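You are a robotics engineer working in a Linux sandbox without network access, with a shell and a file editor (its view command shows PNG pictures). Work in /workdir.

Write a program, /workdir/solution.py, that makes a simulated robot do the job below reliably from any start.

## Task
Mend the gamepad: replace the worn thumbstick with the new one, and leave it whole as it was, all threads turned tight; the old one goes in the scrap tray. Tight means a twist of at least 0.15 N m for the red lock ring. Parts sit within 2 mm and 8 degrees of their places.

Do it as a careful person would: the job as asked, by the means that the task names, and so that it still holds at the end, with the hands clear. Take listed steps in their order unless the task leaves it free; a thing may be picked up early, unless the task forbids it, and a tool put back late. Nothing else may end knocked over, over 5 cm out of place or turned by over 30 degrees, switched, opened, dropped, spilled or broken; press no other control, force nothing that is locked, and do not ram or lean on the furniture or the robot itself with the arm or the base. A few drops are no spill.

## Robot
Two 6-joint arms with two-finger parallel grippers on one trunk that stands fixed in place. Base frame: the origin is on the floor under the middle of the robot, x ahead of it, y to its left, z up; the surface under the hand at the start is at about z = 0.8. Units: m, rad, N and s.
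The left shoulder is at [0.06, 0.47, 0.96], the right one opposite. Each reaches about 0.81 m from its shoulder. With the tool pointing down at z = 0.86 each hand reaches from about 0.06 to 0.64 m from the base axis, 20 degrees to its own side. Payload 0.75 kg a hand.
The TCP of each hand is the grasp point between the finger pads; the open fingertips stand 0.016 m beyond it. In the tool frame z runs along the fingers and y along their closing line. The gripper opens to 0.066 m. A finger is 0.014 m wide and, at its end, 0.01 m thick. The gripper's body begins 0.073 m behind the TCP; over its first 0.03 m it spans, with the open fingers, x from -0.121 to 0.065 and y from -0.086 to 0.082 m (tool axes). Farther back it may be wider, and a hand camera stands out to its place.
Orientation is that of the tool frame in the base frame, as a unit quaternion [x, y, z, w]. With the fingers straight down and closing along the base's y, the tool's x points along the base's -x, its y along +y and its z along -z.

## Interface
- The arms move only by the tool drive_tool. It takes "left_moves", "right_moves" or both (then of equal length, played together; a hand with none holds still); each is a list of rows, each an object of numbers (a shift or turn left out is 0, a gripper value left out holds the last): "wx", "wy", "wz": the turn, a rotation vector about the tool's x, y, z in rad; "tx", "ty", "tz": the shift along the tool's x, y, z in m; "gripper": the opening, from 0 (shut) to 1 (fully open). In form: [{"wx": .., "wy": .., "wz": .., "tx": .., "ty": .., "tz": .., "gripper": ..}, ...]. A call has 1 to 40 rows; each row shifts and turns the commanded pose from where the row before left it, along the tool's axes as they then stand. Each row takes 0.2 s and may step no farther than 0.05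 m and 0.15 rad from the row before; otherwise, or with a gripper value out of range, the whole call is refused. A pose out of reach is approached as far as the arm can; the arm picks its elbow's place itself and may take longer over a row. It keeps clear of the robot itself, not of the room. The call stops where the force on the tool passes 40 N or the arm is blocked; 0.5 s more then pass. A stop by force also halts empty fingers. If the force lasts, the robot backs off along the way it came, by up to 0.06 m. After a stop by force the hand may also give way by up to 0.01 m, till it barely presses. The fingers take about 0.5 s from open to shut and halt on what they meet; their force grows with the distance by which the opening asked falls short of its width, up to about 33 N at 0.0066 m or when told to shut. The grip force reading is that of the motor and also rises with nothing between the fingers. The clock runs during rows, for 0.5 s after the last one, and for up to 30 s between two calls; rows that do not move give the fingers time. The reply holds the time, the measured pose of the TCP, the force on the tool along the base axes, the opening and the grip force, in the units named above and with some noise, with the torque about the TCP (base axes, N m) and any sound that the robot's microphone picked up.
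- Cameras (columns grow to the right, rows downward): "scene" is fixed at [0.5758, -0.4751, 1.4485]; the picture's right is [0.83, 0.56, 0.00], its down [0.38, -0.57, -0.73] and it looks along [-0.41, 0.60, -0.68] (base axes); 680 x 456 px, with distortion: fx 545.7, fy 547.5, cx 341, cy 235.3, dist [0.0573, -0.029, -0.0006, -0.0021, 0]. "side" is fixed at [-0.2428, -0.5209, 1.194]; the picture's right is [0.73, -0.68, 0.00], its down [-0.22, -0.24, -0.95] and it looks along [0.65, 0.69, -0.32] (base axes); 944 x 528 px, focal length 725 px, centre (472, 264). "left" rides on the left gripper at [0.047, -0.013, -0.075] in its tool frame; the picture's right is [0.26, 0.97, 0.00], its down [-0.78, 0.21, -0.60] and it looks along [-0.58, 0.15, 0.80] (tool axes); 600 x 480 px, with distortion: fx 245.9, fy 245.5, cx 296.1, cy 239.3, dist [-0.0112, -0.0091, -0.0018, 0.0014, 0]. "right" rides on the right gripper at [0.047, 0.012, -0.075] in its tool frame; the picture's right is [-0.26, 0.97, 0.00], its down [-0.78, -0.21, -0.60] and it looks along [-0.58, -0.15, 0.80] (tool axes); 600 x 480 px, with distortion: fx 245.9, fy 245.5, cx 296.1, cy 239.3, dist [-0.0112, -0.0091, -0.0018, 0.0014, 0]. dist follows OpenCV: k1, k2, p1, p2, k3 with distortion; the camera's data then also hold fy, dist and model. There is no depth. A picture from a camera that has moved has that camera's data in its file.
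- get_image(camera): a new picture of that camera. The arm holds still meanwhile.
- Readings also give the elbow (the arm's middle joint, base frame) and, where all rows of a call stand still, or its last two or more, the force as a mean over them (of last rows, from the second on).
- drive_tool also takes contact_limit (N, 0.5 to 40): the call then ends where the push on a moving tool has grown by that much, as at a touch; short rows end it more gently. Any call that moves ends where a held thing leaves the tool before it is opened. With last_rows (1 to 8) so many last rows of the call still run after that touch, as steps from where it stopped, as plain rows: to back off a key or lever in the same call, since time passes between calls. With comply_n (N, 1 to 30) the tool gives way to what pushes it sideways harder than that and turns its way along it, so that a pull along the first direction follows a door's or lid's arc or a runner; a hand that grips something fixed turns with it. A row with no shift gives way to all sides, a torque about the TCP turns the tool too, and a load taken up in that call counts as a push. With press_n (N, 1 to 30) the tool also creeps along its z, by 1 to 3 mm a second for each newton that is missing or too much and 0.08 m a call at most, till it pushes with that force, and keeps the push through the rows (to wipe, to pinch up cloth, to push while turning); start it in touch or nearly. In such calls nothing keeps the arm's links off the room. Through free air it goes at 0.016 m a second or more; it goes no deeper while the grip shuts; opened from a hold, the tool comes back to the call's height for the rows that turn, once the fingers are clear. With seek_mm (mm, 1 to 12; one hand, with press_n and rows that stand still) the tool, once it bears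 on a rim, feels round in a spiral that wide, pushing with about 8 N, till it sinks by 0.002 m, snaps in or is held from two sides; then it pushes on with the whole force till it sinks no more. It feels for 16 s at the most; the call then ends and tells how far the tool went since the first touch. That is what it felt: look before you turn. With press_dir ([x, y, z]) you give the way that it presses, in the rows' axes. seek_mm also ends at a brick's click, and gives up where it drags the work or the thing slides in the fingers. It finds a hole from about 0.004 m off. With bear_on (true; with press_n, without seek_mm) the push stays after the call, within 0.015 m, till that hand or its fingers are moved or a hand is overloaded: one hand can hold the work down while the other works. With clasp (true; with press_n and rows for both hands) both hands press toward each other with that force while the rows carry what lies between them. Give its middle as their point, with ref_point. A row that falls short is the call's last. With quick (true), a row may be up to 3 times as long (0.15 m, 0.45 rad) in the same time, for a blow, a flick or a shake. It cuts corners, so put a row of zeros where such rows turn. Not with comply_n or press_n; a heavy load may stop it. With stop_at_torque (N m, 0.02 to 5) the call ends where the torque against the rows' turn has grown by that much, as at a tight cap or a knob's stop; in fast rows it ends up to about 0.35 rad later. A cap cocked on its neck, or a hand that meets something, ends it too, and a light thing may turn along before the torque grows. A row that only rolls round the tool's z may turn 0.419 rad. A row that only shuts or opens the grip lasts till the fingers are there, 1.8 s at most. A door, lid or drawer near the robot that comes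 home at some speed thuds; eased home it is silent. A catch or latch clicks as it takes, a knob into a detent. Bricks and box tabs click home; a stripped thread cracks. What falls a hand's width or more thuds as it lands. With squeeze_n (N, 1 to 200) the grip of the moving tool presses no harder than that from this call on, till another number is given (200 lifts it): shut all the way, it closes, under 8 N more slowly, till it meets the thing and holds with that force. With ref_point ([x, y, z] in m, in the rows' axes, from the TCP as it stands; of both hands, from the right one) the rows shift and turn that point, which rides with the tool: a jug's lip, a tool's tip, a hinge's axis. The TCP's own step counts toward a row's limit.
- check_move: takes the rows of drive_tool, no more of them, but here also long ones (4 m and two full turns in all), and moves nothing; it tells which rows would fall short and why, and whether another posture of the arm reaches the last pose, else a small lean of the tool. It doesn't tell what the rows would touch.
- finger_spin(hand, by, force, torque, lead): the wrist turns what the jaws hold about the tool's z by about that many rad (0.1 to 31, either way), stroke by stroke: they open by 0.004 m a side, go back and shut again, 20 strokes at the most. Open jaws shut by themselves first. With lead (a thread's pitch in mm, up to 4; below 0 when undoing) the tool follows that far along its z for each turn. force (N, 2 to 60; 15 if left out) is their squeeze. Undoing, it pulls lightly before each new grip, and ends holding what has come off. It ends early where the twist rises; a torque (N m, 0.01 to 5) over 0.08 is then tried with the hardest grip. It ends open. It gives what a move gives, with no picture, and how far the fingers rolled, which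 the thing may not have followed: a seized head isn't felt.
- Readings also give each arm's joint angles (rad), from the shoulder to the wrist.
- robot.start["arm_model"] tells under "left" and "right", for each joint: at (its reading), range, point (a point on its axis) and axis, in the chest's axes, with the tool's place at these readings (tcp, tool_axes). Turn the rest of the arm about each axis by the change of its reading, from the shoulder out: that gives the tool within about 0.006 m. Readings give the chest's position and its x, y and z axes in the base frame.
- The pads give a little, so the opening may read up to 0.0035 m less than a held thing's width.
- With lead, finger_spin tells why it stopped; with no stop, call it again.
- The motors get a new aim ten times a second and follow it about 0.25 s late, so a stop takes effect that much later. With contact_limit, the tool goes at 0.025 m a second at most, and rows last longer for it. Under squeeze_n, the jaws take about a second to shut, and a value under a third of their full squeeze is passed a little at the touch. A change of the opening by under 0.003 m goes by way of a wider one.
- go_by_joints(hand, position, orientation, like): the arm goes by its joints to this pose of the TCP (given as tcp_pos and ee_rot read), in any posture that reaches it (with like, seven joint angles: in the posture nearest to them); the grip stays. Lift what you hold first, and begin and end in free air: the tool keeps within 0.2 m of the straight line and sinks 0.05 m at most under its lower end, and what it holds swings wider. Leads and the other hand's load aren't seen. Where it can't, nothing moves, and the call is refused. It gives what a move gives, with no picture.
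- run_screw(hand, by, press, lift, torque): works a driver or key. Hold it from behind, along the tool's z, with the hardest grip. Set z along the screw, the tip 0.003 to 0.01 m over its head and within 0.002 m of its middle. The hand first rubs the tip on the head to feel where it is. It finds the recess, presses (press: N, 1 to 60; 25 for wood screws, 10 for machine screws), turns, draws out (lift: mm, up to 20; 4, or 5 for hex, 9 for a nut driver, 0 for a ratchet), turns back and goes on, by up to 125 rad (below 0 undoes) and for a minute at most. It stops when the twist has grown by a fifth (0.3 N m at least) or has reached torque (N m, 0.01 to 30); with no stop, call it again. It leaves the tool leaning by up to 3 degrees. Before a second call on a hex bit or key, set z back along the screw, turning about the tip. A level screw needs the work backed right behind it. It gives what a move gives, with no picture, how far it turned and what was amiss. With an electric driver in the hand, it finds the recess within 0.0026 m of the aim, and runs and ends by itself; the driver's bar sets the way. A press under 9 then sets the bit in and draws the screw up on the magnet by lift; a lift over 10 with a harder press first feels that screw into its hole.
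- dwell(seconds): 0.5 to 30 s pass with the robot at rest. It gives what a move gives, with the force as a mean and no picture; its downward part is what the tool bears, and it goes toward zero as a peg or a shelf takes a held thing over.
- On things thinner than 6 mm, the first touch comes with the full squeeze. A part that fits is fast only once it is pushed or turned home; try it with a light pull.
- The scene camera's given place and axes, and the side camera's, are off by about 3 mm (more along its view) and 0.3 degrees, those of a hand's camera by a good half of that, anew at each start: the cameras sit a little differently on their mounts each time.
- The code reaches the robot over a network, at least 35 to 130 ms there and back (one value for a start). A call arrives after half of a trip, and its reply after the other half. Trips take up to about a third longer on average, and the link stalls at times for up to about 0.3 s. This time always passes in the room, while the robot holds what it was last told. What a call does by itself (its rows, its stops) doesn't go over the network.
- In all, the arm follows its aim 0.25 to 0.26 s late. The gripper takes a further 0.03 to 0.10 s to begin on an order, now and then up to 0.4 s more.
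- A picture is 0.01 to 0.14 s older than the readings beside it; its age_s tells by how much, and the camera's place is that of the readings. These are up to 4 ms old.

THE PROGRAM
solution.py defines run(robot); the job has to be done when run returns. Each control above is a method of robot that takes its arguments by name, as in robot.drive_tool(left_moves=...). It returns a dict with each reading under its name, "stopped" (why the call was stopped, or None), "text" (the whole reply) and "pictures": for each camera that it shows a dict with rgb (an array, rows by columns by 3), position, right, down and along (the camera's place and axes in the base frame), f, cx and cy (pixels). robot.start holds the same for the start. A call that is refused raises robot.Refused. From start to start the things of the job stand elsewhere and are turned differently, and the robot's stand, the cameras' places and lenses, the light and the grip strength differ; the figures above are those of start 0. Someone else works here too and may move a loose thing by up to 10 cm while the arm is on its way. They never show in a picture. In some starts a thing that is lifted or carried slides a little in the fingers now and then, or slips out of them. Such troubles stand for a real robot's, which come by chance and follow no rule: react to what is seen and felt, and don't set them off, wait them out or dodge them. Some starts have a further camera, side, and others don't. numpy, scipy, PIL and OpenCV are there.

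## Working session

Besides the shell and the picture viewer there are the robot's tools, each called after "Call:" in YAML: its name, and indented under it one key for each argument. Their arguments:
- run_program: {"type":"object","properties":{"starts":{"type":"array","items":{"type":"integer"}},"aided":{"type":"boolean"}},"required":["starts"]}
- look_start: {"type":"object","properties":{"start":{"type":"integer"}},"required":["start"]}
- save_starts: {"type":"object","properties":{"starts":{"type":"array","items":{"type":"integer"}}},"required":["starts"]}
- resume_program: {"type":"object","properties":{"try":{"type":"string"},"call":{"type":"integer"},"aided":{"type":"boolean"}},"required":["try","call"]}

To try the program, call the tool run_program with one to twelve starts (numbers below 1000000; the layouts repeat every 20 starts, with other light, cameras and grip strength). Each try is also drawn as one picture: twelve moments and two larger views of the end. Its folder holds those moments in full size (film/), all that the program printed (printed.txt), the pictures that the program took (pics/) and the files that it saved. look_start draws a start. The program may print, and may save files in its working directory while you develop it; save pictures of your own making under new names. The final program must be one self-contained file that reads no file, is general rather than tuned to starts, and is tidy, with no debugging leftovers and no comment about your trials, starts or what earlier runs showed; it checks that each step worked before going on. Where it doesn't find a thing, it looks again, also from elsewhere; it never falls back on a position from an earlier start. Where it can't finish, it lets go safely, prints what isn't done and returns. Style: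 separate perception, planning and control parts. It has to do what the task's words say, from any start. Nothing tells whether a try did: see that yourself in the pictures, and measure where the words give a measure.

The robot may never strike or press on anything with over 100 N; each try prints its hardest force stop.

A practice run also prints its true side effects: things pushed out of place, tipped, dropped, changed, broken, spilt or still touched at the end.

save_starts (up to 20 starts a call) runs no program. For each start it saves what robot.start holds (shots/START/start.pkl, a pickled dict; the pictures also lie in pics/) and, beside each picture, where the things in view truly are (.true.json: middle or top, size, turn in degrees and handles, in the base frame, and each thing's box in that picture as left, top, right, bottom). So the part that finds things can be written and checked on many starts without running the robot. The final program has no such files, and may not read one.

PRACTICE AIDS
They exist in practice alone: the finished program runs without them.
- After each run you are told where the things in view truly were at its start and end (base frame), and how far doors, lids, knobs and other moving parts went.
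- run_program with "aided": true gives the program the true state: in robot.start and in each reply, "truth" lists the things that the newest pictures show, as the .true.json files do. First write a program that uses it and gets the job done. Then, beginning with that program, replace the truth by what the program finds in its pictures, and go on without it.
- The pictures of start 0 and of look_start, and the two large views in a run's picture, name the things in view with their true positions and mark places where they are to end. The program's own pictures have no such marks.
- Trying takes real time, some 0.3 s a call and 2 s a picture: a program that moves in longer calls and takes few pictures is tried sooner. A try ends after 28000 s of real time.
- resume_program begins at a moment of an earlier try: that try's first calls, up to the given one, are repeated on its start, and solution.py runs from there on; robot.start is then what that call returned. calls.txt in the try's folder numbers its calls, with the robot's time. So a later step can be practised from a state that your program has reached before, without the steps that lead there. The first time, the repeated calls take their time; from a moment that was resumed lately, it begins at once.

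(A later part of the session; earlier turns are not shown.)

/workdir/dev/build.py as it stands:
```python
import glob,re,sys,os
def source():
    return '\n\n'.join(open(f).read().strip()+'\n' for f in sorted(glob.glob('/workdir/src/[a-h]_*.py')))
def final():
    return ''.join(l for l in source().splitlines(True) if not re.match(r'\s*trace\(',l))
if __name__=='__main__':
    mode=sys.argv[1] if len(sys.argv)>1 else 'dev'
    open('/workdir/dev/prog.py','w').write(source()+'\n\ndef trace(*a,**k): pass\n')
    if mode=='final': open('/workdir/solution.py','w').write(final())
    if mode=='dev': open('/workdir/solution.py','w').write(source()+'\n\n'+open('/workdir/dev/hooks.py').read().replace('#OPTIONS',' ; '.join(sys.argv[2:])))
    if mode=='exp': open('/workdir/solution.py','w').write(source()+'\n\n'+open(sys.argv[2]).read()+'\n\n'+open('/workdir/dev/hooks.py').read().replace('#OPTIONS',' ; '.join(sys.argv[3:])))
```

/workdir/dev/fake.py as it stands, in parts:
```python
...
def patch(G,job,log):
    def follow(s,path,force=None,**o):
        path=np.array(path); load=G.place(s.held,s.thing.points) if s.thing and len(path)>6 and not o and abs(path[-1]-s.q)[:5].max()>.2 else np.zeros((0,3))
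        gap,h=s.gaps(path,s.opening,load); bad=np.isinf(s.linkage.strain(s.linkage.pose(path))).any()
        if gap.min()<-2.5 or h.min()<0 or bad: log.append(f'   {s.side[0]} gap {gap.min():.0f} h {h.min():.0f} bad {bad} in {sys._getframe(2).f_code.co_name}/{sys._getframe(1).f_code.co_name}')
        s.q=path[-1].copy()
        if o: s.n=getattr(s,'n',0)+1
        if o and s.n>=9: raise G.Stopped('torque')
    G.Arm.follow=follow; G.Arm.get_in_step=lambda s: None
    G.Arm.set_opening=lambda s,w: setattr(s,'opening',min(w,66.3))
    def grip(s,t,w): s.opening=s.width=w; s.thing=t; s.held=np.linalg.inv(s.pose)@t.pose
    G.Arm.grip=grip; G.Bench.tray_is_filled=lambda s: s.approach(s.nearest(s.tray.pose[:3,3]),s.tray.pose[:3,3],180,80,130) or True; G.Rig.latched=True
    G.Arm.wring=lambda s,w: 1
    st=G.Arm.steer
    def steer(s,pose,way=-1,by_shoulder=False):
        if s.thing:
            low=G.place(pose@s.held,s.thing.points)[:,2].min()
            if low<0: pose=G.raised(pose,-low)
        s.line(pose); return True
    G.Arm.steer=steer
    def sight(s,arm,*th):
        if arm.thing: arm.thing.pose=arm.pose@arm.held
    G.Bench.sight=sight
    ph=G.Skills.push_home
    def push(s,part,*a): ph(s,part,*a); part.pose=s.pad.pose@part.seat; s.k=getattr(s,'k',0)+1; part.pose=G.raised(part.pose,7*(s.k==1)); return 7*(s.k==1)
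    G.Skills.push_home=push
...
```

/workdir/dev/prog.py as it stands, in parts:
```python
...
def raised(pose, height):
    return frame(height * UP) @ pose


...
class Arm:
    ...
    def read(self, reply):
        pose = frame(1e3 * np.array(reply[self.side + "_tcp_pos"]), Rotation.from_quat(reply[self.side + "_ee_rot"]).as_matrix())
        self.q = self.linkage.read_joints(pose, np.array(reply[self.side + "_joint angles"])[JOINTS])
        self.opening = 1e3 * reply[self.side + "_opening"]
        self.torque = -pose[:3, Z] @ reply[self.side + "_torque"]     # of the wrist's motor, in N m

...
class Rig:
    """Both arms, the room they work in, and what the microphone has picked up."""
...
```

```bash
cd /workdir; grep -n "latched\|heard" src/*.py | cut -c1-170; cat src/e_control.py
```

```text
src/e_control.py:208:        heard = self.rig.heard
src/e_control.py:211:            if self.rig.heard == heard:
src/e_control.py:373:        self.robot, self.room, self.heard = robot, Room(), ""
src/e_control.py:386:        self.heard += str(reply.get("heard") or "")
src/e_control.py:389:    def latched(self):
src/e_control.py:391:        return self.heard.rfind("snap") > self.heard.rfind("pop")
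src/f_bench.py:33:        self.rig.heard = ""
src/g_skills.py:309:            if height < 1.5 if self.rig.latched else height > 4:
src/g_skills.py:311:        if self.rig.latched and height > 3:
src/g_skills.py:313:        return self.rig.latched
src/h_job.py:60:        if not (self.rig.latched or self.bench.rests_at_seat(self.new)):
src/h_job.py:80:        if not (self.rig.latched or self.bench.rests_at_seat(self.cover)):
# ======================================================================================
# Control
# ======================================================================================

JOINT_STIFFNESS = 1e3 * np.array([43, 265, 227, 10.4, 37, 10.4])    # N mm / rad
LEADS = 1e-3 * np.array([[-3, -28.5, -15.5, -2.5, -1.5, -2.5], [3, -1.5, 1.5, 2.5, 6.5, 2.5]])   # of the aim over a joint moving either way
FINE_JOINTS = np.array([1, 1, 0.04, 0.3, 1, 0])      # their shares in small moves; the elbow is too jerky
ROLL = np.eye(6)[5]
SQUEEZE = 30.0
BLADES = {side: finger_solids(side) for side in (1, -1)}
OTHER_HAND = shut_hand_solids()


def as_rows(poses):
    """Rows for drive_tool that lead through the poses, each short enough to be accepted."""
    rows = []
    for here, there in zip(poses, poses[1:]):
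        step = untwist(inv(here) @ there)
        count = int(max(norm(step[:3]) / 48, norm(step[3:]) / 0.147)) + 1
        for k in range(count):
            part = untwist(inv(twist(step * k / count)) @ twist(step * (k + 1) / count))
            rows.append(dict(zip(("tx", "ty", "tz", "wx", "wy", "wz"), map(float, part * np.repeat([1e-3, 1], 3)))))
    return rows


def camera_pose(picture):
    return from_axes(picture["position"], [picture["right"], picture["down"], picture["along"]])


class Arm:
    """Moves one arm in the world frame, making up for its soft and sticky joints."""

    def __init__(self, rig, side):
        start = rig.robot.start
        self.rig, self.side, self.linkage = rig, side, Linkage(start, side)
        self.outward = 1 if side == "left" else -1          # the arm's own side, along y
        self.read(start)
        self.command, self.in_step = self.q, False          # the joints' aim, and whether it is known exactly
        self.leads = LEADS.copy()
        self.thing, self.held = None, np.eye(4)             # what the hand carries, and its pose in the hand
        self.width = 0.0                                    # the opening at which it was gripped
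        self.gains = 1.0                                    # its camera's white balance
        self.mount = self.fit_mount(start["pictures"][side])

    # ---- readings and pictures

    def read(self, reply):
        pose = frame(1e3 * np.array(reply[self.side + "_tcp_pos"]), Rotation.from_quat(reply[self.side + "_ee_rot"]).as_matrix())
        self.q = self.linkage.read_joints(pose, np.array(reply[self.side + "_joint angles"])[JOINTS])
        self.opening = 1e3 * reply[self.side + "_opening"]
        self.torque = -pose[:3, Z] @ reply[self.side + "_torque"]     # of the wrist's motor, in N m

    @property
    def pose(self):
        return self.linkage.pose(self.q)

    @property
    def wrist(self):
        return self.linkage.sense * self.q[5]

    def wrist_at(self, pose):
        return self.linkage.sense * self.linkage.solve(pose)[..., 5]

    @property
    def slipped(self):
        """Whether the fingers have shut past the thing that they should hold."""
        return self.thing is not None and self.opening < self.width - 5

    def fingers(self):
        return [(solids, frame((0, side * self.opening / 2, 0))) for side, solids in BLADES.items()]

    def fit_mount(self, picture):
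        """The camera's true place on the hand, found from the outlines of the fingers."""
        given = inv(self.linkage.read_pose(self.q)) @ camera_pose(picture)
        blades = [solid.shifted(pose[:3, 3]) for solids, pose in self.fingers() for solid in solids]
        found = fit([View(picture, given)], blades, np.eye(4), (2, 2, 2, 0.003, 0.003, 0.003), pivot=given, reach=12)
        return inv(found.pose) @ given

    def photograph(self):
        picture = self.rig.robot.get_image(camera=self.side)["pictures"][self.side]
        view = View(picture, self.pose @ self.mount, self.gains)
        other = self.rig.other(self)
        view.add_fingers([(solids, inv(self.mount) @ pose) for solids, pose in self.fingers()]
                         + [(OTHER_HAND, inv(view.pose) @ other.pose)] * (other.opening < 5))
        trace("view", view, self)
        return view

    # ---- motion

    def play(self, rows, **options):
        try:
            reply = self.rig.robot.drive_tool(**{self.side + "_moves": rows}, **options)
        except self.rig.robot.Refused as reason:
            raise Trouble(f"a move was refused: {reason}")
        self.rig.take_in(reply)
        reason = reply["stopped"] or next((line for line in reply["text"].splitlines() if "out of reach" in line), None)
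        if reason:
            self.command, self.in_step = self.rolled(1e3 * self.torque / JOINT_STIFFNESS[5]) + self.leads.mean(0), False
            trace("move", self, 0, reason, self.q)
            raise Stopped(reason)

    def get_in_step(self):
        """Sets the aim outright to where the arm is; rows only shift it."""
        command = self.q + self.leads.mean(0)
        pose = self.linkage.read_pose(command)
        with suppress(self.rig.robot.Refused):
            self.rig.take_in(self.rig.robot.go_by_joints(
                hand=self.side, position=(pose[:3, 3] / 1e3).tolist(), like=np.insert(command, 2, 0).tolist(),
                orientation=Rotation.from_matrix(pose[:3, :3]).as_quat().tolist()))
            trace("note", "in step", self.side, 1e3 * (command - self.command), 1e3 * (command - self.q))
            self.command, self.in_step = command, True

    def follow(self, path, force=None, **options):
        """Leads the joints along a path, running ahead of them by what their friction takes.

        In free air the aim comes to rest at the end. With a force (N, upward) it keeps pushing.
        """
        path = np.array(path)
        if force:
            path += np.linspace(0, 1, len(path) + 1)[1:, None] ** 2 * force * self.linkage.jacobian(path[-1])[2] / JOINT_STIFFNESS
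        middle, half = self.leads.mean(0), np.ptp(self.leads, axis=0) / 2
        commands, way = [self.command], np.zeros(6)
        for q, step in zip(path, np.diff(path, axis=0, prepend=[self.q])):
            way = np.clip(way + step / 2e-3, -1, 1)
            commands.append(q + middle + half * way)
        if force is None:
            commands += [commands[-1], path[-1] + middle]
        rows = as_rows(self.linkage.read_pose(np.array(commands)))
        for first in range(0, len(rows), 40):
            self.play(rows[first:first + 40], **options)
            trace("move", self, force, "", path[-1])
        self.command = commands[-1]
        if force is None:
            self.leads += 0.4 * np.clip(path[-1] - self.q, -4e-3, 4e-3) * np.array([way < -0.6, way > 0.6])
            self.leads = np.clip(np.sort(self.leads, 0), LEADS - 0.015, LEADS + 0.015)

    def line(self, pose, force=None, pace=12.0):
        """Moves straight to a pose, by pace mm a row."""
        here = self.pose
        step = untwist(inv(here) @ pose)
        count = int(max(norm(step[:3]) / pace, norm(step[3:]) / 0.12)) + 1
        path = self.linkage.solve(np.array([here @ twist(step * (k + 1) / count) for k in range(count)]))
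        self.follow(np.unwrap(np.vstack([self.q, path]), axis=0)[1:], force)

    @property
    def tip(self):
        """The point that is aimed with: the foot of what the hand carries, or else its fingertips."""
        return self.held[:3, 3] if self.thing else FINGERTIP

    def miss(self, pose):
        """The way from the tip to where a pose of the tool puts it."""
        return place(pose, self.tip) - place(self.pose, self.tip)

    def slopes(self):
        """How the tip moves with each joint."""
        links = self.linkage.true_links(self.q)
        return np.cross(self.linkage.axes(links), place(links[6], self.tip) - links[:6, :3, 3])

    @property
    def arc(self):
        """The tip's way for each millimetre of rise by the shoulder alone. One joint's way is surer than a plumb line."""
        return self.slopes()[1] / self.slopes()[1, Z]

    def aside(self, pose):
        """The miss that is left once the shoulder has made up the height."""
        return self.miss(pose) - self.arc * self.miss(pose)[Z]

    def nudge(self, shift, spin=0.0, force=None):
        """Shifts the tip by a few millimetres, at the cost of a slight tilt, and turns the wrist."""
        slopes = self.slopes()
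        shares, step = slopes * FINE_JOINTS[:, None], spin * self.linkage.sense * ROLL
        step = step + shares @ np.linalg.solve(slopes.T @ shares + 300 * np.eye(3), shift - step @ slopes)
        self.follow([self.q + step], force)

    def settle(self, pose, within=0.6, pace=12.0):
        """Moves straight to a pose in free air and corrects until the tool is there; height counts less."""
        for _ in range(7):
            miss, (*tilt, spin) = self.miss(pose), untwist(inv(self.pose) @ pose)[3:]
            if abs(miss[Z]) < within + 0.6:
                miss = self.aside(pose)
            if norm(miss) > 4.5 or norm(tilt) > 0.035 or abs(spin) > 0.1:
                self.line(pose, pace=pace)
            elif norm(miss) > within or abs(spin) > within / 30:
                self.nudge(miss, spin)
            else:
                break

    def steer(self, pose, way=-1, by_shoulder=False):
        """Feels its way down (or up, with way 1) to a pose in short steps; tells whether it got there."""
        stalls, patience = 0, 6 + abs(self.miss(pose)[Z]) / 4
        while way * self.miss(pose)[Z] > 0.8 and stalls < 4 and patience > 0:
            miss = self.miss(pose)
            step = np.clip(miss, -2.5, 2.5)
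            self.nudge(self.arc * step[Z] if by_shoulder else step, force=way * stalls)
            stalls = stalls + 1 if way * (miss[Z] - self.miss(pose)[Z]) < 0.6 else 0
            patience -= stalls > 0
        arrived = way * self.miss(pose)[Z] <= 0.8
        self.relax()
        return arrived

    def relax(self):
        """Takes the aim back to where the arm is, so that it neither pushes nor creeps."""
        self.follow([self.q], force=0)

    def press(self, pose, force):
        """Comes down on something at a pose and raises the push step by step; ends early at a sound."""
        self.settle(raised(pose, 5), 0.8)
        heard = self.rig.heard
        self.steer(raised(pose, -1))
        for push in np.r_[np.arange(4, force, 4), force, force]:
            if self.rig.heard == heard:
                self.line(raised(pose, -self.miss(pose)[Z]), force=-push)

    def rolled(self, angle):
        """The joints with the wrist turned on; a positive angle is clockwise, seen from the wrist."""
        return self.q + angle * self.linkage.sense * ROLL

    def roll(self, angle, force=None, **options):
        self.follow(self.rolled(np.linspace(0, angle, int(abs(angle) / 0.14) + 2)[1:, None]), force, **options)

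    def rolls_freely(self, angle, force):
        """Turns the wrist, but stops where the twist rises; tells whether it went all the way."""
        try:
            self.roll(angle, force, stop_at_torque=0.12)
        except Stopped as reason:
            if "torque" in str(reason):
                return False
            raise
        return True

    def wring(self, wanted):
        """Turns on in small steps until the torque is over the wanted one twice running; tells whether it came to that."""
        for aim in self.wrist + 0.018 * np.arange(1, 31):
            before = self.torque
            self.follow([self.rolled(aim - self.wrist)], force=-2)
            trace("note", "twist", self.torque, (aim - self.wrist) * JOINT_STIFFNESS[5] / 1e3)
            if min(before, self.torque) > wanted:
                return True
        return False

    def set_opening(self, width):
        if width == 0 or abs(min(width, FULL_OPENING) - self.opening) > 1.5:
            self.play([{"gripper": float(np.clip(width / FULL_OPENING, 0, 1))}, {"tz": 0.0}], squeeze_n=SQUEEZE)
            trace("move", self, 0, "", self.q)

    def grip(self, thing, width):
        self.set_opening(0)
        if abs(self.opening - width + 1) > 4:
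            raise Trouble(f"the fingers shut to {self.opening:.0f} mm on the {thing.name}, not to {width:.0f}")
        self.thing, self.held, self.width = thing, inv(self.pose) @ thing.pose, min(self.opening, width - 1)

    def release(self, spare=SPARE):
        self.relax()
        if self.thing:
            self.thing.pose, self.thing = self.pose @ self.held, None
        self.set_opening(self.opening + spare)

    # ---- clearance and travel

    def gaps(self, q, opening, load=np.zeros((0, 3)), alone=False):
        """How near postures come to things on the table or, unless alone, to the other arm, and to the table itself.

        The farther a point of the hand is from the fingertips, the more room it is allowed.
        """
        hand, other = hand_points(opening), self.rig.other(self)
        points = self.linkage.surface(q, np.vstack([load, hand]))
        allowance = np.full(points.shape[-2], 10.0)
        allowance[:len(load) + len(hand)] = np.r_[np.zeros(len(load)), np.clip((FINGERTIP[2] - hand[:, 2]) / 6, 0, 10)]
        apart = self.rig.room.distance(points)
        if not alone:
            taken = cKDTree(other.linkage.surface(other.q, hand_points(other.opening)))
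            apart = np.minimum(apart, taken.query(points, distance_upper_bound=45)[0] - 4)
        return (apart - allowance).min(-1), (points[..., 2] - allowance).min(-1)

    def clearance(self, q, alone=False):
        """The room left on a way with the load; the table counts as if low things stood all over it."""
        load = place(self.held, self.thing.points) if self.thing else np.zeros((0, 3))
        gap, height = self.gaps(q, self.opening, load, alone)
        return min(gap.min(), height.min() - 30)

    def effort(self, poses, least_bend=LEAST_BEND):
        """Costs of poses for their lean and the arm's posture; infinite where they can't be reached from above."""
        costs, upright = np.full(poses.shape[:-2], np.inf), lean_of(poses) < 80 * DEG
        poses = poses[upright]
        strain = np.maximum(self.linkage.strain(poses, least_bend), self.linkage.strain(raised(poses, 45)))
        costs[upright] = strain + 0.6 * lean_of(poses) ** 2
        return costs

    def detour(self, poses, start):
        """Costs of poses for how far the joints have to turn from another."""
        return 0.05 * abs(self.linkage.solve(poses) - self.linkage.solve(start)).max(-1)

    def tightness(self, poses, opening, least, alone):
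        """Costs of poses for a lack of room; infinite where it falls short of the least by more than the rig's leeway."""
        gap, height = self.gaps(self.linkage.solve(poses), opening, alone=alone)
        short = np.maximum(0, np.maximum(least - gap, -height))
        return np.where(short <= self.rig.leeway, np.maximum(0, least + 10 - gap) / 8 + 2 * short, np.inf)

    def rating(self, poses, opening, least, least_bend=LEAST_BEND, ceiling=np.inf):
        """Costs of poses for an arm that works alone; those over a ceiling are not worked out in full."""
        costs = self.effort(poses, least_bend)
        open_ = np.flatnonzero(costs < ceiling)
        for first in range(0, len(open_), 200):
            costs[open_[first:first + 200]] += self.tightness(poses[open_[first:first + 200]], opening, least, alone=True)
        return costs

    def cheapest(self, poses, costs, start, opening, least, least_bend=LEAST_BEND, alone=False):
        """The cost and the number of the best pose that is within reach and clear."""
        costs = costs + self.effort(poses, least_bend)
        order, best = np.argsort(costs), (np.inf, None)
        for chunk in np.array_split(order, len(order) // 60 + 1):
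            if costs[chunk[0]] >= best[0]:
                break
            totals = costs[chunk] + self.detour(poses[chunk], start) + self.tightness(poses[chunk], opening, least, alone)
            best = min(best, (totals.min(), chunk[totals.argmin()]), key=lambda item: item[0])
        return best

    def choose(self, poses, costs, opening, least=0.0):
        number = self.cheapest(poses, costs, self.pose, opening, least)[1]
        if number is None:
            raise Awkward(f"the {self.side} arm has no clear way to the place")
        return number

    def above(self, pose, least=30):
        """The lowest pose straight over a given one from which the arm can travel."""
        for height in np.arange(least, least + 61, 6.0):
            if self.clearance(self.linkage.solve(raised(pose, height))) > 14:
                break
        return raised(pose, height)

    def rise(self):
        """Goes straight up into free air."""
        goal = self.above(self.pose, 0)
        for _ in range(3):
            if self.miss(goal)[Z] > 5:
                self.line(goal)

    def travel(self, pose):
        """Goes to a pose through free air by the joints, in an arc as high as it needs to be."""
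        if self.clearance(self.q, alone=True) < 0:
            self.rise()
        if not self.in_step:
            self.get_in_step()
        goal, routes = self.linkage.solve(pose), []
        count = int(max(abs(goal - self.q).max() / 0.125, norm(pose[:3, 3] - self.pose[:3, 3]) / (20 if self.thing else 35))) + 2
        share = np.linspace(0, 1, count + 1)[1:, None]
        wanted = min(20, self.clearance(self.q), self.clearance(goal)) - 3
        for arc in (0, 0.03, 0.06, 0.1, 0.2, 0.35, 0.5):
            even = share if arc == 0 else (1 - np.cos(np.pi * share)) / 2
            path = self.q + even * (goal - self.q) - arc * np.sin(np.pi * share) * np.eye(6)[1]
            routes.append((self.clearance(path), path))
            if routes[-1][0] >= wanted:
                break
        self.follow(max(routes, key=lambda route: route[0])[1])

    @property
    def resting(self):
        return self.linkage.base @ frame(self.linkage.root[:3, 3] * (1, 0.85, 1) + (180, 0, 90)) @ DOWN

    @property
    def parked(self):
        return norm(self.miss(self.resting)) < 60

    def park(self):
        if not self.parked:
            self.travel(self.resting)


class Rig:
    """Both arms, the room they work in, and what the microphone has picked up."""

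    def __init__(self, robot):
        self.robot, self.room, self.heard = robot, Room(), ""
        self.leeway = 0.0         # how much of its safety margins a plan may give up
        self.left, self.right = self.arms = Arm(self, "left"), Arm(self, "right")

    def other(self, arm):
        return self.right if arm is self.left else self.left

    def holder(self, thing):
        return next((arm for arm in self.arms if arm.thing is thing), None)

    def take_in(self, reply):
        for arm in self.arms:
            arm.read(reply)
        self.heard += str(reply.get("heard") or "")

    @property
    def latched(self):
        """Whether the last sound of a catch was that of it snapping home."""
        return self.heard.rfind("snap") > self.heard.rfind("pop")
```

```bash
cd /workdir/dev; python - <<'E'
s=open('fake.py').read()
s=s.replace("; G.Rig.latched=True\n","\n")
s=s.replace("part.pose=G.raised(part.pose,7*(s.k==1)); return","part.pose=G.raised(part.pose,7*(s.k==1)); s.rig.heard+='snap'*(s.k>1); return")
open('fake.py','w').write(s)
E
python build.py lib; (OMP_NUM_THREADS=1 timeout 560 python fake3.py 0 > /tmp/f0.txt 2>&1 & OMP_NUM_THREADS=1 timeout 560 python fake3.py 1 > /tmp/f1.txt 2>&1; wait); cat /tmp/f0.txt /tmp/f1.txt | cut -c1-200
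```

```text
143 cover:l3.0/0 worn:l5.1/30 new:l0.3/18 lock:l0.0/0 cover:l0.1/0 12
145 cover:l3.2/0 worn:r2.2/30 new:l0.3/14 lock:l0.1/0 cover:l0.1/0 35
151 cover:l2.0/0 worn:r2.9/45 new:l1.3/45 lock:l0.1/0 cover:l0.1/0 21
155 cover:l2.1/0 worn:r2.3/30 new:l0.4/15 lock:l0.1/0 cover:l0.1/0 35
159 cover:l2.6/0 worn:r2.3/30 new:r2.0/8 lock:l0.0/0 cover:l0.1/0 28
169 cover:l2.1/0 worn:r2.8/45 new:l0.3/14 lock:l0.1/0 cover:l0.1/0 27
200 cover:l2.0/0 worn:r2.7/45 new:l0.3/15 lock:l0.1/0 cover:l0.1/0 28
202 cover:l2.1/0 worn:r2.3/30 new:r5.7/30 [no hand can take the new thumbstick to its place] new:l2.0/35 lock:l0.1/0 cover:l0.1/0 33
204 cover:l2.7/0 worn:r2.4/30 new:l0.7/15 lock:l0.1/0 cover:l0.5/0 30
206 cover:l4.1/0 worn:r2.3/30 new:r0.3/15 lock:l0.1/0 cover:l0.9/0 41
208 cover:l3.5/0 worn:r2.2/30 new:l0.3/15 lock:l0.1/0 cover:l0.1/0 41
210 cover:l2.2/0 worn:r2.3/30 new:l0.3/15 lock:l0.1/0 cover:l0.1/0 28
144 cover:l2.8/0 worn:r2.4/30 new:l0.7/15 lock:l0.1/0 cover:l0.5/0 28
147 cover:l2.1/0 worn:r2.8/45 new:l0.8/0 lock:l0.0/0 cover:l0.1/0 20
154 cover:l2.0/0 worn:l4.4/30 new:l0.4/1 lock:l0.1/0 cover:l0.1/0 12
156 cover:l2.0/0 worn:l4.3/30 l gap -5 h 64 bad False in settle/line new:l2.6/19 [no hand can take the new thumbstick to its place] new:l1.5/35 lock:l0.1/0 cover:l0.1/0 30
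162 cover:l2.1/0 worn:r2.3/30 new:r5.4/31 [no hand can take the new thumbstick to its place] new:l2.0/35 lock:l0.1/0 cover:l0.1/0 35
170 cover:l2.2/0 worn:r2.3/30 new:l0.6/1 lock:l0.1/0 cover:l0.1/0 26
201 cover:l2.2/0 worn:r2.4/30 new:r0.8/30 lock:l0.0/0 cover:l0.1/0 25
203 cover:l3.0/0 worn:l4.9/30 new:l0.3/17 lock:l0.0/0 cover:l0.1/0 13
205 cover:l3.2/0 worn:r2.2/30 new:l0.3/13 lock:l0.1/0 cover:l0.1/0 36
207 cover:l2.1/0 worn:r2.8/45 new:l0.3/15 lock:l0.0/0 cover:l0.1/0 22
209 cover:l2.1/0 worn:r2.8/45 new:l0.3/14 lock:l0.0/0 cover:l0.1/0 28
211 cover:l2.0/0 worn:r3.0/45 new:l1.3/45 lock:l0.1/0 cover:l0.1/0 24
```

```bash
cd /workdir; cat src/a_geometry.py src/b_shapes.py
```

```text
"""Replaces the worn thumbstick of a gamepad.

The file has five parts: geometry, the shapes of the things, perception, planning and
control, followed by the job itself. Lengths are in mm and angles in rad. The world frame
lies on the table under the middle of the gamepad's cover, with y toward the thumbstick.
"""
from collections import namedtuple
from contextlib import suppress
from itertools import islice, product

import cv2
import numpy as np
from numpy.linalg import inv, norm
from scipy import ndimage
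from scipy.optimize import least_squares
from scipy.spatial import ConvexHull, cKDTree
from scipy.spatial.transform import Rotation


class Trouble(Exception):
    """A step did not go as planned; the text says what was seen or felt."""


class Stopped(Trouble):
    """The robot ended a move early."""


class Awkward(Trouble):
    """A thing can't be brought to its place as it lies, or as it is held."""


# ======================================================================================
# Geometry
# ======================================================================================

X, Y, Z = 0, 1, 2
UP = np.array([0.0, 0.0, 1.0])
DEG, TURN = np.pi / 180, 2 * np.pi


def frame(position=(0, 0, 0), rotation=np.eye(3)):
    """A pose as a 4 x 4 matrix; stacks of positions or rotations give stacks of poses."""
    position, rotation = np.asarray(position, float), np.asarray(rotation, float)
    pose = np.zeros(np.broadcast_shapes(position.shape[:-1], rotation.shape[:-2]) + (4, 4))
    pose[..., :3, :3], pose[..., :3, 3], pose[..., 3, 3] = rotation, position, 1
    return pose


def turn(axis, angle):
    """A turn about one coordinate axis."""
    pose = frame(np.zeros(np.shape(angle) + (3,)))
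    i, j = (axis + 1) % 3, (axis + 2) % 3
    pose[..., i, i] = pose[..., j, j] = np.cos(angle)
    pose[..., j, i], pose[..., i, j] = np.sin(angle), -np.sin(angle)
    return pose


def twist(step):
    """The pose given by a shift and a rotation vector."""
    return frame(step[:3], Rotation.from_rotvec(step[3:6]).as_matrix())


def untwist(pose):
    return np.r_[pose[:3, 3], Rotation.from_matrix(pose[:3, :3]).as_rotvec()]


def from_axes(position_m, axes):
    """A pose from a position in metres and three rounded axes."""
    return frame(1e3 * np.array(position_m), Rotation.from_matrix(np.transpose(axes)).as_matrix())


def place(pose, points):
    """Points of a pose's own frame, given in the frame that the pose stands in."""
    points = np.asarray(points, float)
    origin = pose[..., :3, 3] if points.ndim == 1 or pose.ndim == 2 else pose[..., None, :3, 3]
    return points @ np.swapaxes(pose[..., :3, :3], -1, -2) + origin


def raised(pose, height):
    return frame(height * UP) @ pose


def backed(pose, distance):
    """A tool pose drawn back along its fingers."""
    return pose @ frame(-distance * UP)


def heading(pose):
    return np.arctan2(pose[..., 1, 0], pose[..., 0, 0])


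def slant(pose):
    """The angle between a pose's z and straight up."""
    return np.arccos(np.clip(pose[..., 2, 2], -1, 1))


def wrapped(angle, period=TURN):
    return (angle + period / 2) % period - period / 2


def lattice(*axes):
    return np.stack(np.meshgrid(*axes, indexing="ij"), -1)


def circle(count):
    return np.arange(count) * TURN / count
# ======================================================================================
# Shapes of the things
# ======================================================================================

WOOD, WHITE, DARK, BLACK = (175, 150, 115), (205, 205, 200), (52, 52, 55), (30, 28, 28)
RED, ORANGE, PINK = (190, 35, 30), (215, 90, 45), (220, 145, 150)
GREEN, BLUE, GREY, METAL = (25, 110, 60), (30, 90, 175), (135, 130, 120), (165, 155, 135)
SHADE = (115, 110, 98)
UNKNOWN = (np.nan,) * 3

PAD_TOP = 31.1            # the shell, on which the cover sits
WELL = (0.0, 26.0)        # the axis of the thumbstick's well
WELL_RIM = 35.85
HANDLES = [(-27, 61, PAD_TOP), (-27, -61, PAD_TOP)]       # bare shell beside the cover
WAIST = [(-18, 1, PAD_TOP)]                               # bare shell under the cover
STICK_SEAT, RING_SEAT = 16.0, 31.4
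STICK_HEIGHT, RING_HEIGHT, COVER_HEIGHT = 40.0, 8.2, 10.9
RING_RADIUS, COVER_RADIUS, CAP_RADIUS = 22.3, 25.84, 9.42
STICK_WIDTH, RIM_WIDTH = 19.5, 14.0       # between the fingers; a rim is that round a hole of the ring or the cover
SHEET = 2.0               # the top plates of the ring and the cover
BLOCK_HEIGHT, TRAY_HEIGHT, TRAY_FLOOR = 12.0, 22.0, 4.0


def tone(rgb):
    """Brightness and two colour differences that change little with the shading."""
    rgb = np.asarray(rgb, np.float32)
    mean = rgb.mean(-1)
    gain = 170 / (mean + 40)
    return np.stack([1.7 * mean, gain * (rgb[..., 0] - rgb[..., 1]), gain * (rgb[..., 1] - rgb[..., 2])], -1)


def loft(centres, profile, count=32):
    """Circles of (radius, height) about (x, y) centres; a third number widens a centre's circles."""
    angles = circle(count) + np.pi / count
    rays = np.c_[np.cos(angles), np.sin(angles)] / np.cos(np.pi / count) ** (2 / 3)
    return np.vstack([np.c_[centre[:2] + rays * (radius + sum(centre[2:])), np.full(count, height)]
                      for radius, height in profile for centre in centres])


def box(xs, ys, zs):
    return lattice(xs, ys, zs).reshape(-1, 3).astype(float)


class Solid:
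    """A convex piece of a thing. Its weight is how far its outline is trusted in a picture."""

    def __init__(self, points, colour, weight=1.0, holes=()):
        self.points, self.rgb, self.colour, self.weight, self.holes = points, colour, tone(colour), weight, holes
        self.faces = np.unique(ConvexHull(points).equations.round(5), axis=0)
        self.sheet = points[:, 2].max() - np.array([0, SHEET])
        self.loops = [(points, 1)] + [(loft([(x, y)], [(radius, z)], 48), -1)
                                      for x, y, radius in holes for z in self.sheet]

    def shifted(self, offset):
        holes = [(x + offset[0], y + offset[1], radius) for x, y, radius in self.holes]
        return Solid(self.points + offset, self.rgb, self.weight, holes)

    def depth(self, eye, rays):
        """How far along each ray the solid is met; infinite for a miss."""
        gap, speed = -(self.faces[:, :3] @ eye + self.faces[:, 3]), rays @ self.faces[:, :3].T
        with np.errstate(divide="ignore", invalid="ignore"):
            enter = np.where(speed < 0, gap / speed, 0).max(1)
            met = enter < np.where(speed > 0, gap / speed, np.inf).min(1)
            for x, y, radius in self.holes:
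                off = [norm(eye[:2] + rays[:, :2] * (z - eye[2]) / rays[:, 2:] - (x, y), axis=1) for z in self.sheet]
                met &= np.maximum(*off) > radius
        return np.where(met, enter, np.inf)


def shell_solids():
    """The gamepad's white body with its keys and its trackball."""
    def half(centres, radius):
        edge = [(radius - 5.71 * (1 - np.cos(a)), PAD_TOP - 5.71 * (1 - np.sin(a))) for a in np.linspace(0, np.pi / 2, 5)]
        return [Solid(loft(centres, [(radius, 18.82)] + edge, 36), WHITE, 0.5),
                Solid(loft(centres, [(radius - 4, 5), (radius - 0.2, 10), (radius - 0.2, 18.82)], 24), DARK, 0)]

    solids = half(list(product((1.46, 22.36), (-48.05, 48.05))), 32.44)
    for side in (1, -1):
        solids += half([(-29.84, 62.9 * side), (0, 53.66 * side, 7.7)], 19.81)
        solids.append(Solid(box((38.73, 43.15), (8.74 * side, 17.2 * side), (PAD_TOP, 31.76)), DARK))
    for a, b in ((11.22, 3.53), (3.53, 11.22)):
        solids.append(Solid(box((30.95 - a, 30.95 + a), (56.93 - b, 56.93 + b), (PAD_TOP, 33.15)), DARK))
    for angle, colour in zip(-circle(4), ((95, 45, 140), (190, 115, 70), (115, 125, 135), (190, 175, 130))):
        centre = (30.94 + 9.97 * np.cos(angle), -56.86 + 9.97 * np.sin(angle))
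        solids.append(Solid(loft([centre], [(4.59, PAD_TOP), (4.59, 33.15), (4.0, 33.75)], 16), colour))
    ball = [(13.94 * np.cos(a), 33 + 13.94 * np.sin(a)) for a in np.linspace(0.1, 1.5, 8)]
    return solids + [Solid(loft([(0, -26)], ball, 24), WHITE, 0.3)]


def inner_solids():
    """What the cover hides: the threaded wall of the well, its floor and the trackball's retainer."""
    return [Solid(loft([WELL], [(18.0, PAD_TOP), (18.0, WELL_RIM)], 40), (70, 68, 70), 2),
            Solid(loft([WELL], [(15.6, WELL_RIM), (15.6, WELL_RIM + 0.02)], 40), (15, 80, 45)),
            Solid(loft([(0, -26)], [(22.7, PAD_TOP), (22.7, 32.2), (20.5, 34.5)], 40), DARK)]


def fixture_solids():
    """The plate and the pegs between which the gamepad lies loose."""
    pegs = [(-25.9, 89.1), (-25.9, -89.1), (22, 87.1), (22, -87.1), (-37.4, 0), (61.3, 16), (61.3, -16)]
    return [Solid(box((-59.75, 67.8), (-95.7, 95.7), (0, 4)), (70, 75, 85))] + \
        [Solid(loft([peg], [(5.9, 5), (5.9, 18)], 16), BLACK, 0.3) for peg in pegs]


def cover_solids():
    body = loft([(0, 25.91), (0, -25.91)], [(COVER_RADIUS, 0), (COVER_RADIUS, COVER_HEIGHT)], 48)
    return [Solid(body, DARK, holes=[(0, 26, 12.8), (0, -26, 12.8)])]


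def ring_solids():
    return [Solid(loft([(0, 0)], [(RING_RADIUS, 0), (RING_RADIUS, RING_HEIGHT)], 48), RED, holes=[(0, 0, 10.5)])]


def stick_solids(cap_colour):
    """From the foot up: plug (long along y), board, body, dome, stem and cap."""
    return [Solid(box((-1.89, 1.89), (-5.64, 5.64), (0, 7.5)), BLACK),
            Solid(box((-10.35, 10.35), (-10.35, 10.35), (7.5, 9.6)), GREEN),
            Solid(box((-10, 10), (-10, 10), (9.6, 21.4)), METAL, 0.5),
            Solid(loft([(0, 0)], [(9.76, 21.4), (9.76, 23.5), (3.6, 28.6)], 24), BLACK, 0.7),
            Solid(loft([(0, 0)], [(3.8, 28.6), (3.8, 33.3)], 12), BLACK, 0.5),
            Solid(loft([(0, 0)], [(CAP_RADIUS, 33.3), (CAP_RADIUS, 39.4), (8.7, STICK_HEIGHT)]), cap_colour)]


def tray_solids():
    return [Solid(loft(list(product((-28, 28), (-30.5, 30.5))), [(9, 0), (9, TRAY_HEIGHT)], 16), ORANGE)]


def block_solids():
    return [Solid(box((-25, 25), (-25, 25), (0, BLOCK_HEIGHT)), PINK)]


def card_solids():
    """The repair card: a board that leans back over its foot, and the props behind it."""
    board = np.vstack([box((-49, -47), (-90, 90), (0,)), box((8, 10), (-90, 90), (101,))])
    props = np.vstack([box((-45, 49), (-65, 65), (0,)), box((0,), (-65, 65), (80,))])
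    return [Solid(board, WHITE), Solid(box((-49, 49), (-90, 90), (0, 1.5)), WHITE), Solid(props, SHADE, 0)]


def finger_solids(side):
    """One finger in the tool frame with its pad at y = 0: the blade, and the root behind it."""
    blade = np.array([[8.44, 0.09, 16.21], [-1.29, -0.06, 15.81], [8.44, 1.75, 16.21], [-1.29, 1.6, 15.81],
                      [-23.02, 5.87, -45], [18.5, 1.7, -28], [17.27, 21.1, -28], [-13, 22, -28], [-23.02, 22, -45]])
    root = np.vstack([loft([(24, -45)], [(9, 0), (9, 23)], 12)[:, [0, 2, 1]], box((-27, 26), (-1, 25), (-75, -52)),
                      [[19.5, -0.5, -25], [18.3, 24, -25], [-17, -0.5, -28]]])
    return [Solid(blade * (1, side, 1), (25, 20, 15)), Solid(root * (1, side, 1), UNKNOWN, 0)]


def shut_hand_solids():
    """A roomy outline of the shut fingers, for masking them in the other hand's pictures."""
    return [Solid(np.vstack([box((-4, 11), (-5, 5), (18,)), box((-29, 30), (-27, 27), (-30, -75))]), UNKNOWN, 0)]


# A thing is spotted by a patch of a colour (or of lettering) and a radius about its point mark, which may lie at any of
# the levels. Stances are the ways in which it may be turned; span is how far off a spot may be.
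Cue = namedtuple("Cue", "mark colour radius levels stances span")


class Thing:
    """A thing's shape, how to look for it and where it was last seen.

    A part of the gamepad also has its seat there and its ways of resting on a table.
    """

    def __init__(self, name, solids, cue, seat=None, rests=(np.eye(4),)):
        self.name, self.solids, self.cue, self.rests = name, solids, cue, np.array(rests)
        self.points = np.vstack([solid.points for solid in solids])
        self.middle = (self.points.min(0) + self.points.max(0)) / 2
        self.seat = None if seat is None else frame(seat)
        self.pose, self.lost = np.eye(4), True

    @property
    def body(self):
        return self.solids, self.pose

    def seated_solids(self):
        return [solid.shifted(self.seat[:3, 3]) for solid in self.solids]


def tipped(axis, tilts, ways):
    """Stances tilted by so many degrees about an axis, and turned so many ways."""
    return [turn(Z, way) @ turn(axis, tilt * DEG) for tilt in tilts for way in circle(ways)]


def make_stick(name, cap_colour, mark, colour):
    stances = [*turn(Z, circle(24)[:6]), *tipped(Y, (25, 50, 70, 90), 18)]
    cue = Cue(mark * UP, colour, 10, np.arange(9.0, 64, 6), stances, (8, 8, 8))
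    lying = frame((-STICK_HEIGHT / 2, 0, 10.35)) @ turn(Y, np.pi / 2) @ turn(Z, circle(4))
    return Thing(name, stick_solids(cap_colour), cue, (*WELL, STICK_SEAT), [np.eye(4), *lying])


def make_parts():
    """The cover, the lock ring, the worn stick and the new one."""
    stances = [*turn(Z, circle(24)[:12]), *tipped(Y, (30, 55), 16), *tipped(X, (25,), 16)]
    cover = Cue(COVER_HEIGHT * UP, DARK, 26, [11, 29], stances, (36, 36, 27))
    ring = Cue(RING_HEIGHT * UP, RED, 22, [8, 26], [np.eye(4), *tipped(Y, (30, 55, 75), 10)], (12, 12, 30))
    return (Thing("cover", cover_solids(), cover, PAD_TOP * UP), Thing("lock ring", ring_solids(), ring, (*WELL, RING_SEAT)),
            make_stick("worn thumbstick", GREY, 24, BLACK), make_stick("new thumbstick", BLUE, 37, BLUE))


def make_furniture(cover):
    """The closed gamepad on its plate, the scrap tray, the spare part's block and the repair card."""
    whole = shell_solids() + cover.seated_solids() + fixture_solids()[:1]
    return (Thing("gamepad", whole, Cue(0 * UP, WHITE, 60, [0], turn(Z, circle(18)), (200, 330, 0))),
            Thing("scrap tray", tray_solids(), Cue(12 * UP, ORANGE, 38, [12], turn(Z, circle(24)[:12]), (16, 16, 0))),
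            Thing("block", block_solids(), Cue(12 * UP, PINK, 25, [12], turn(Z, circle(24)[:6]), (16, 16, 0))),
            Thing("repair card", card_solids(), Cue(np.array([-20, 0, 50]), None, 60, [50], turn(Z, circle(24)), (27, 27, 0))))
```

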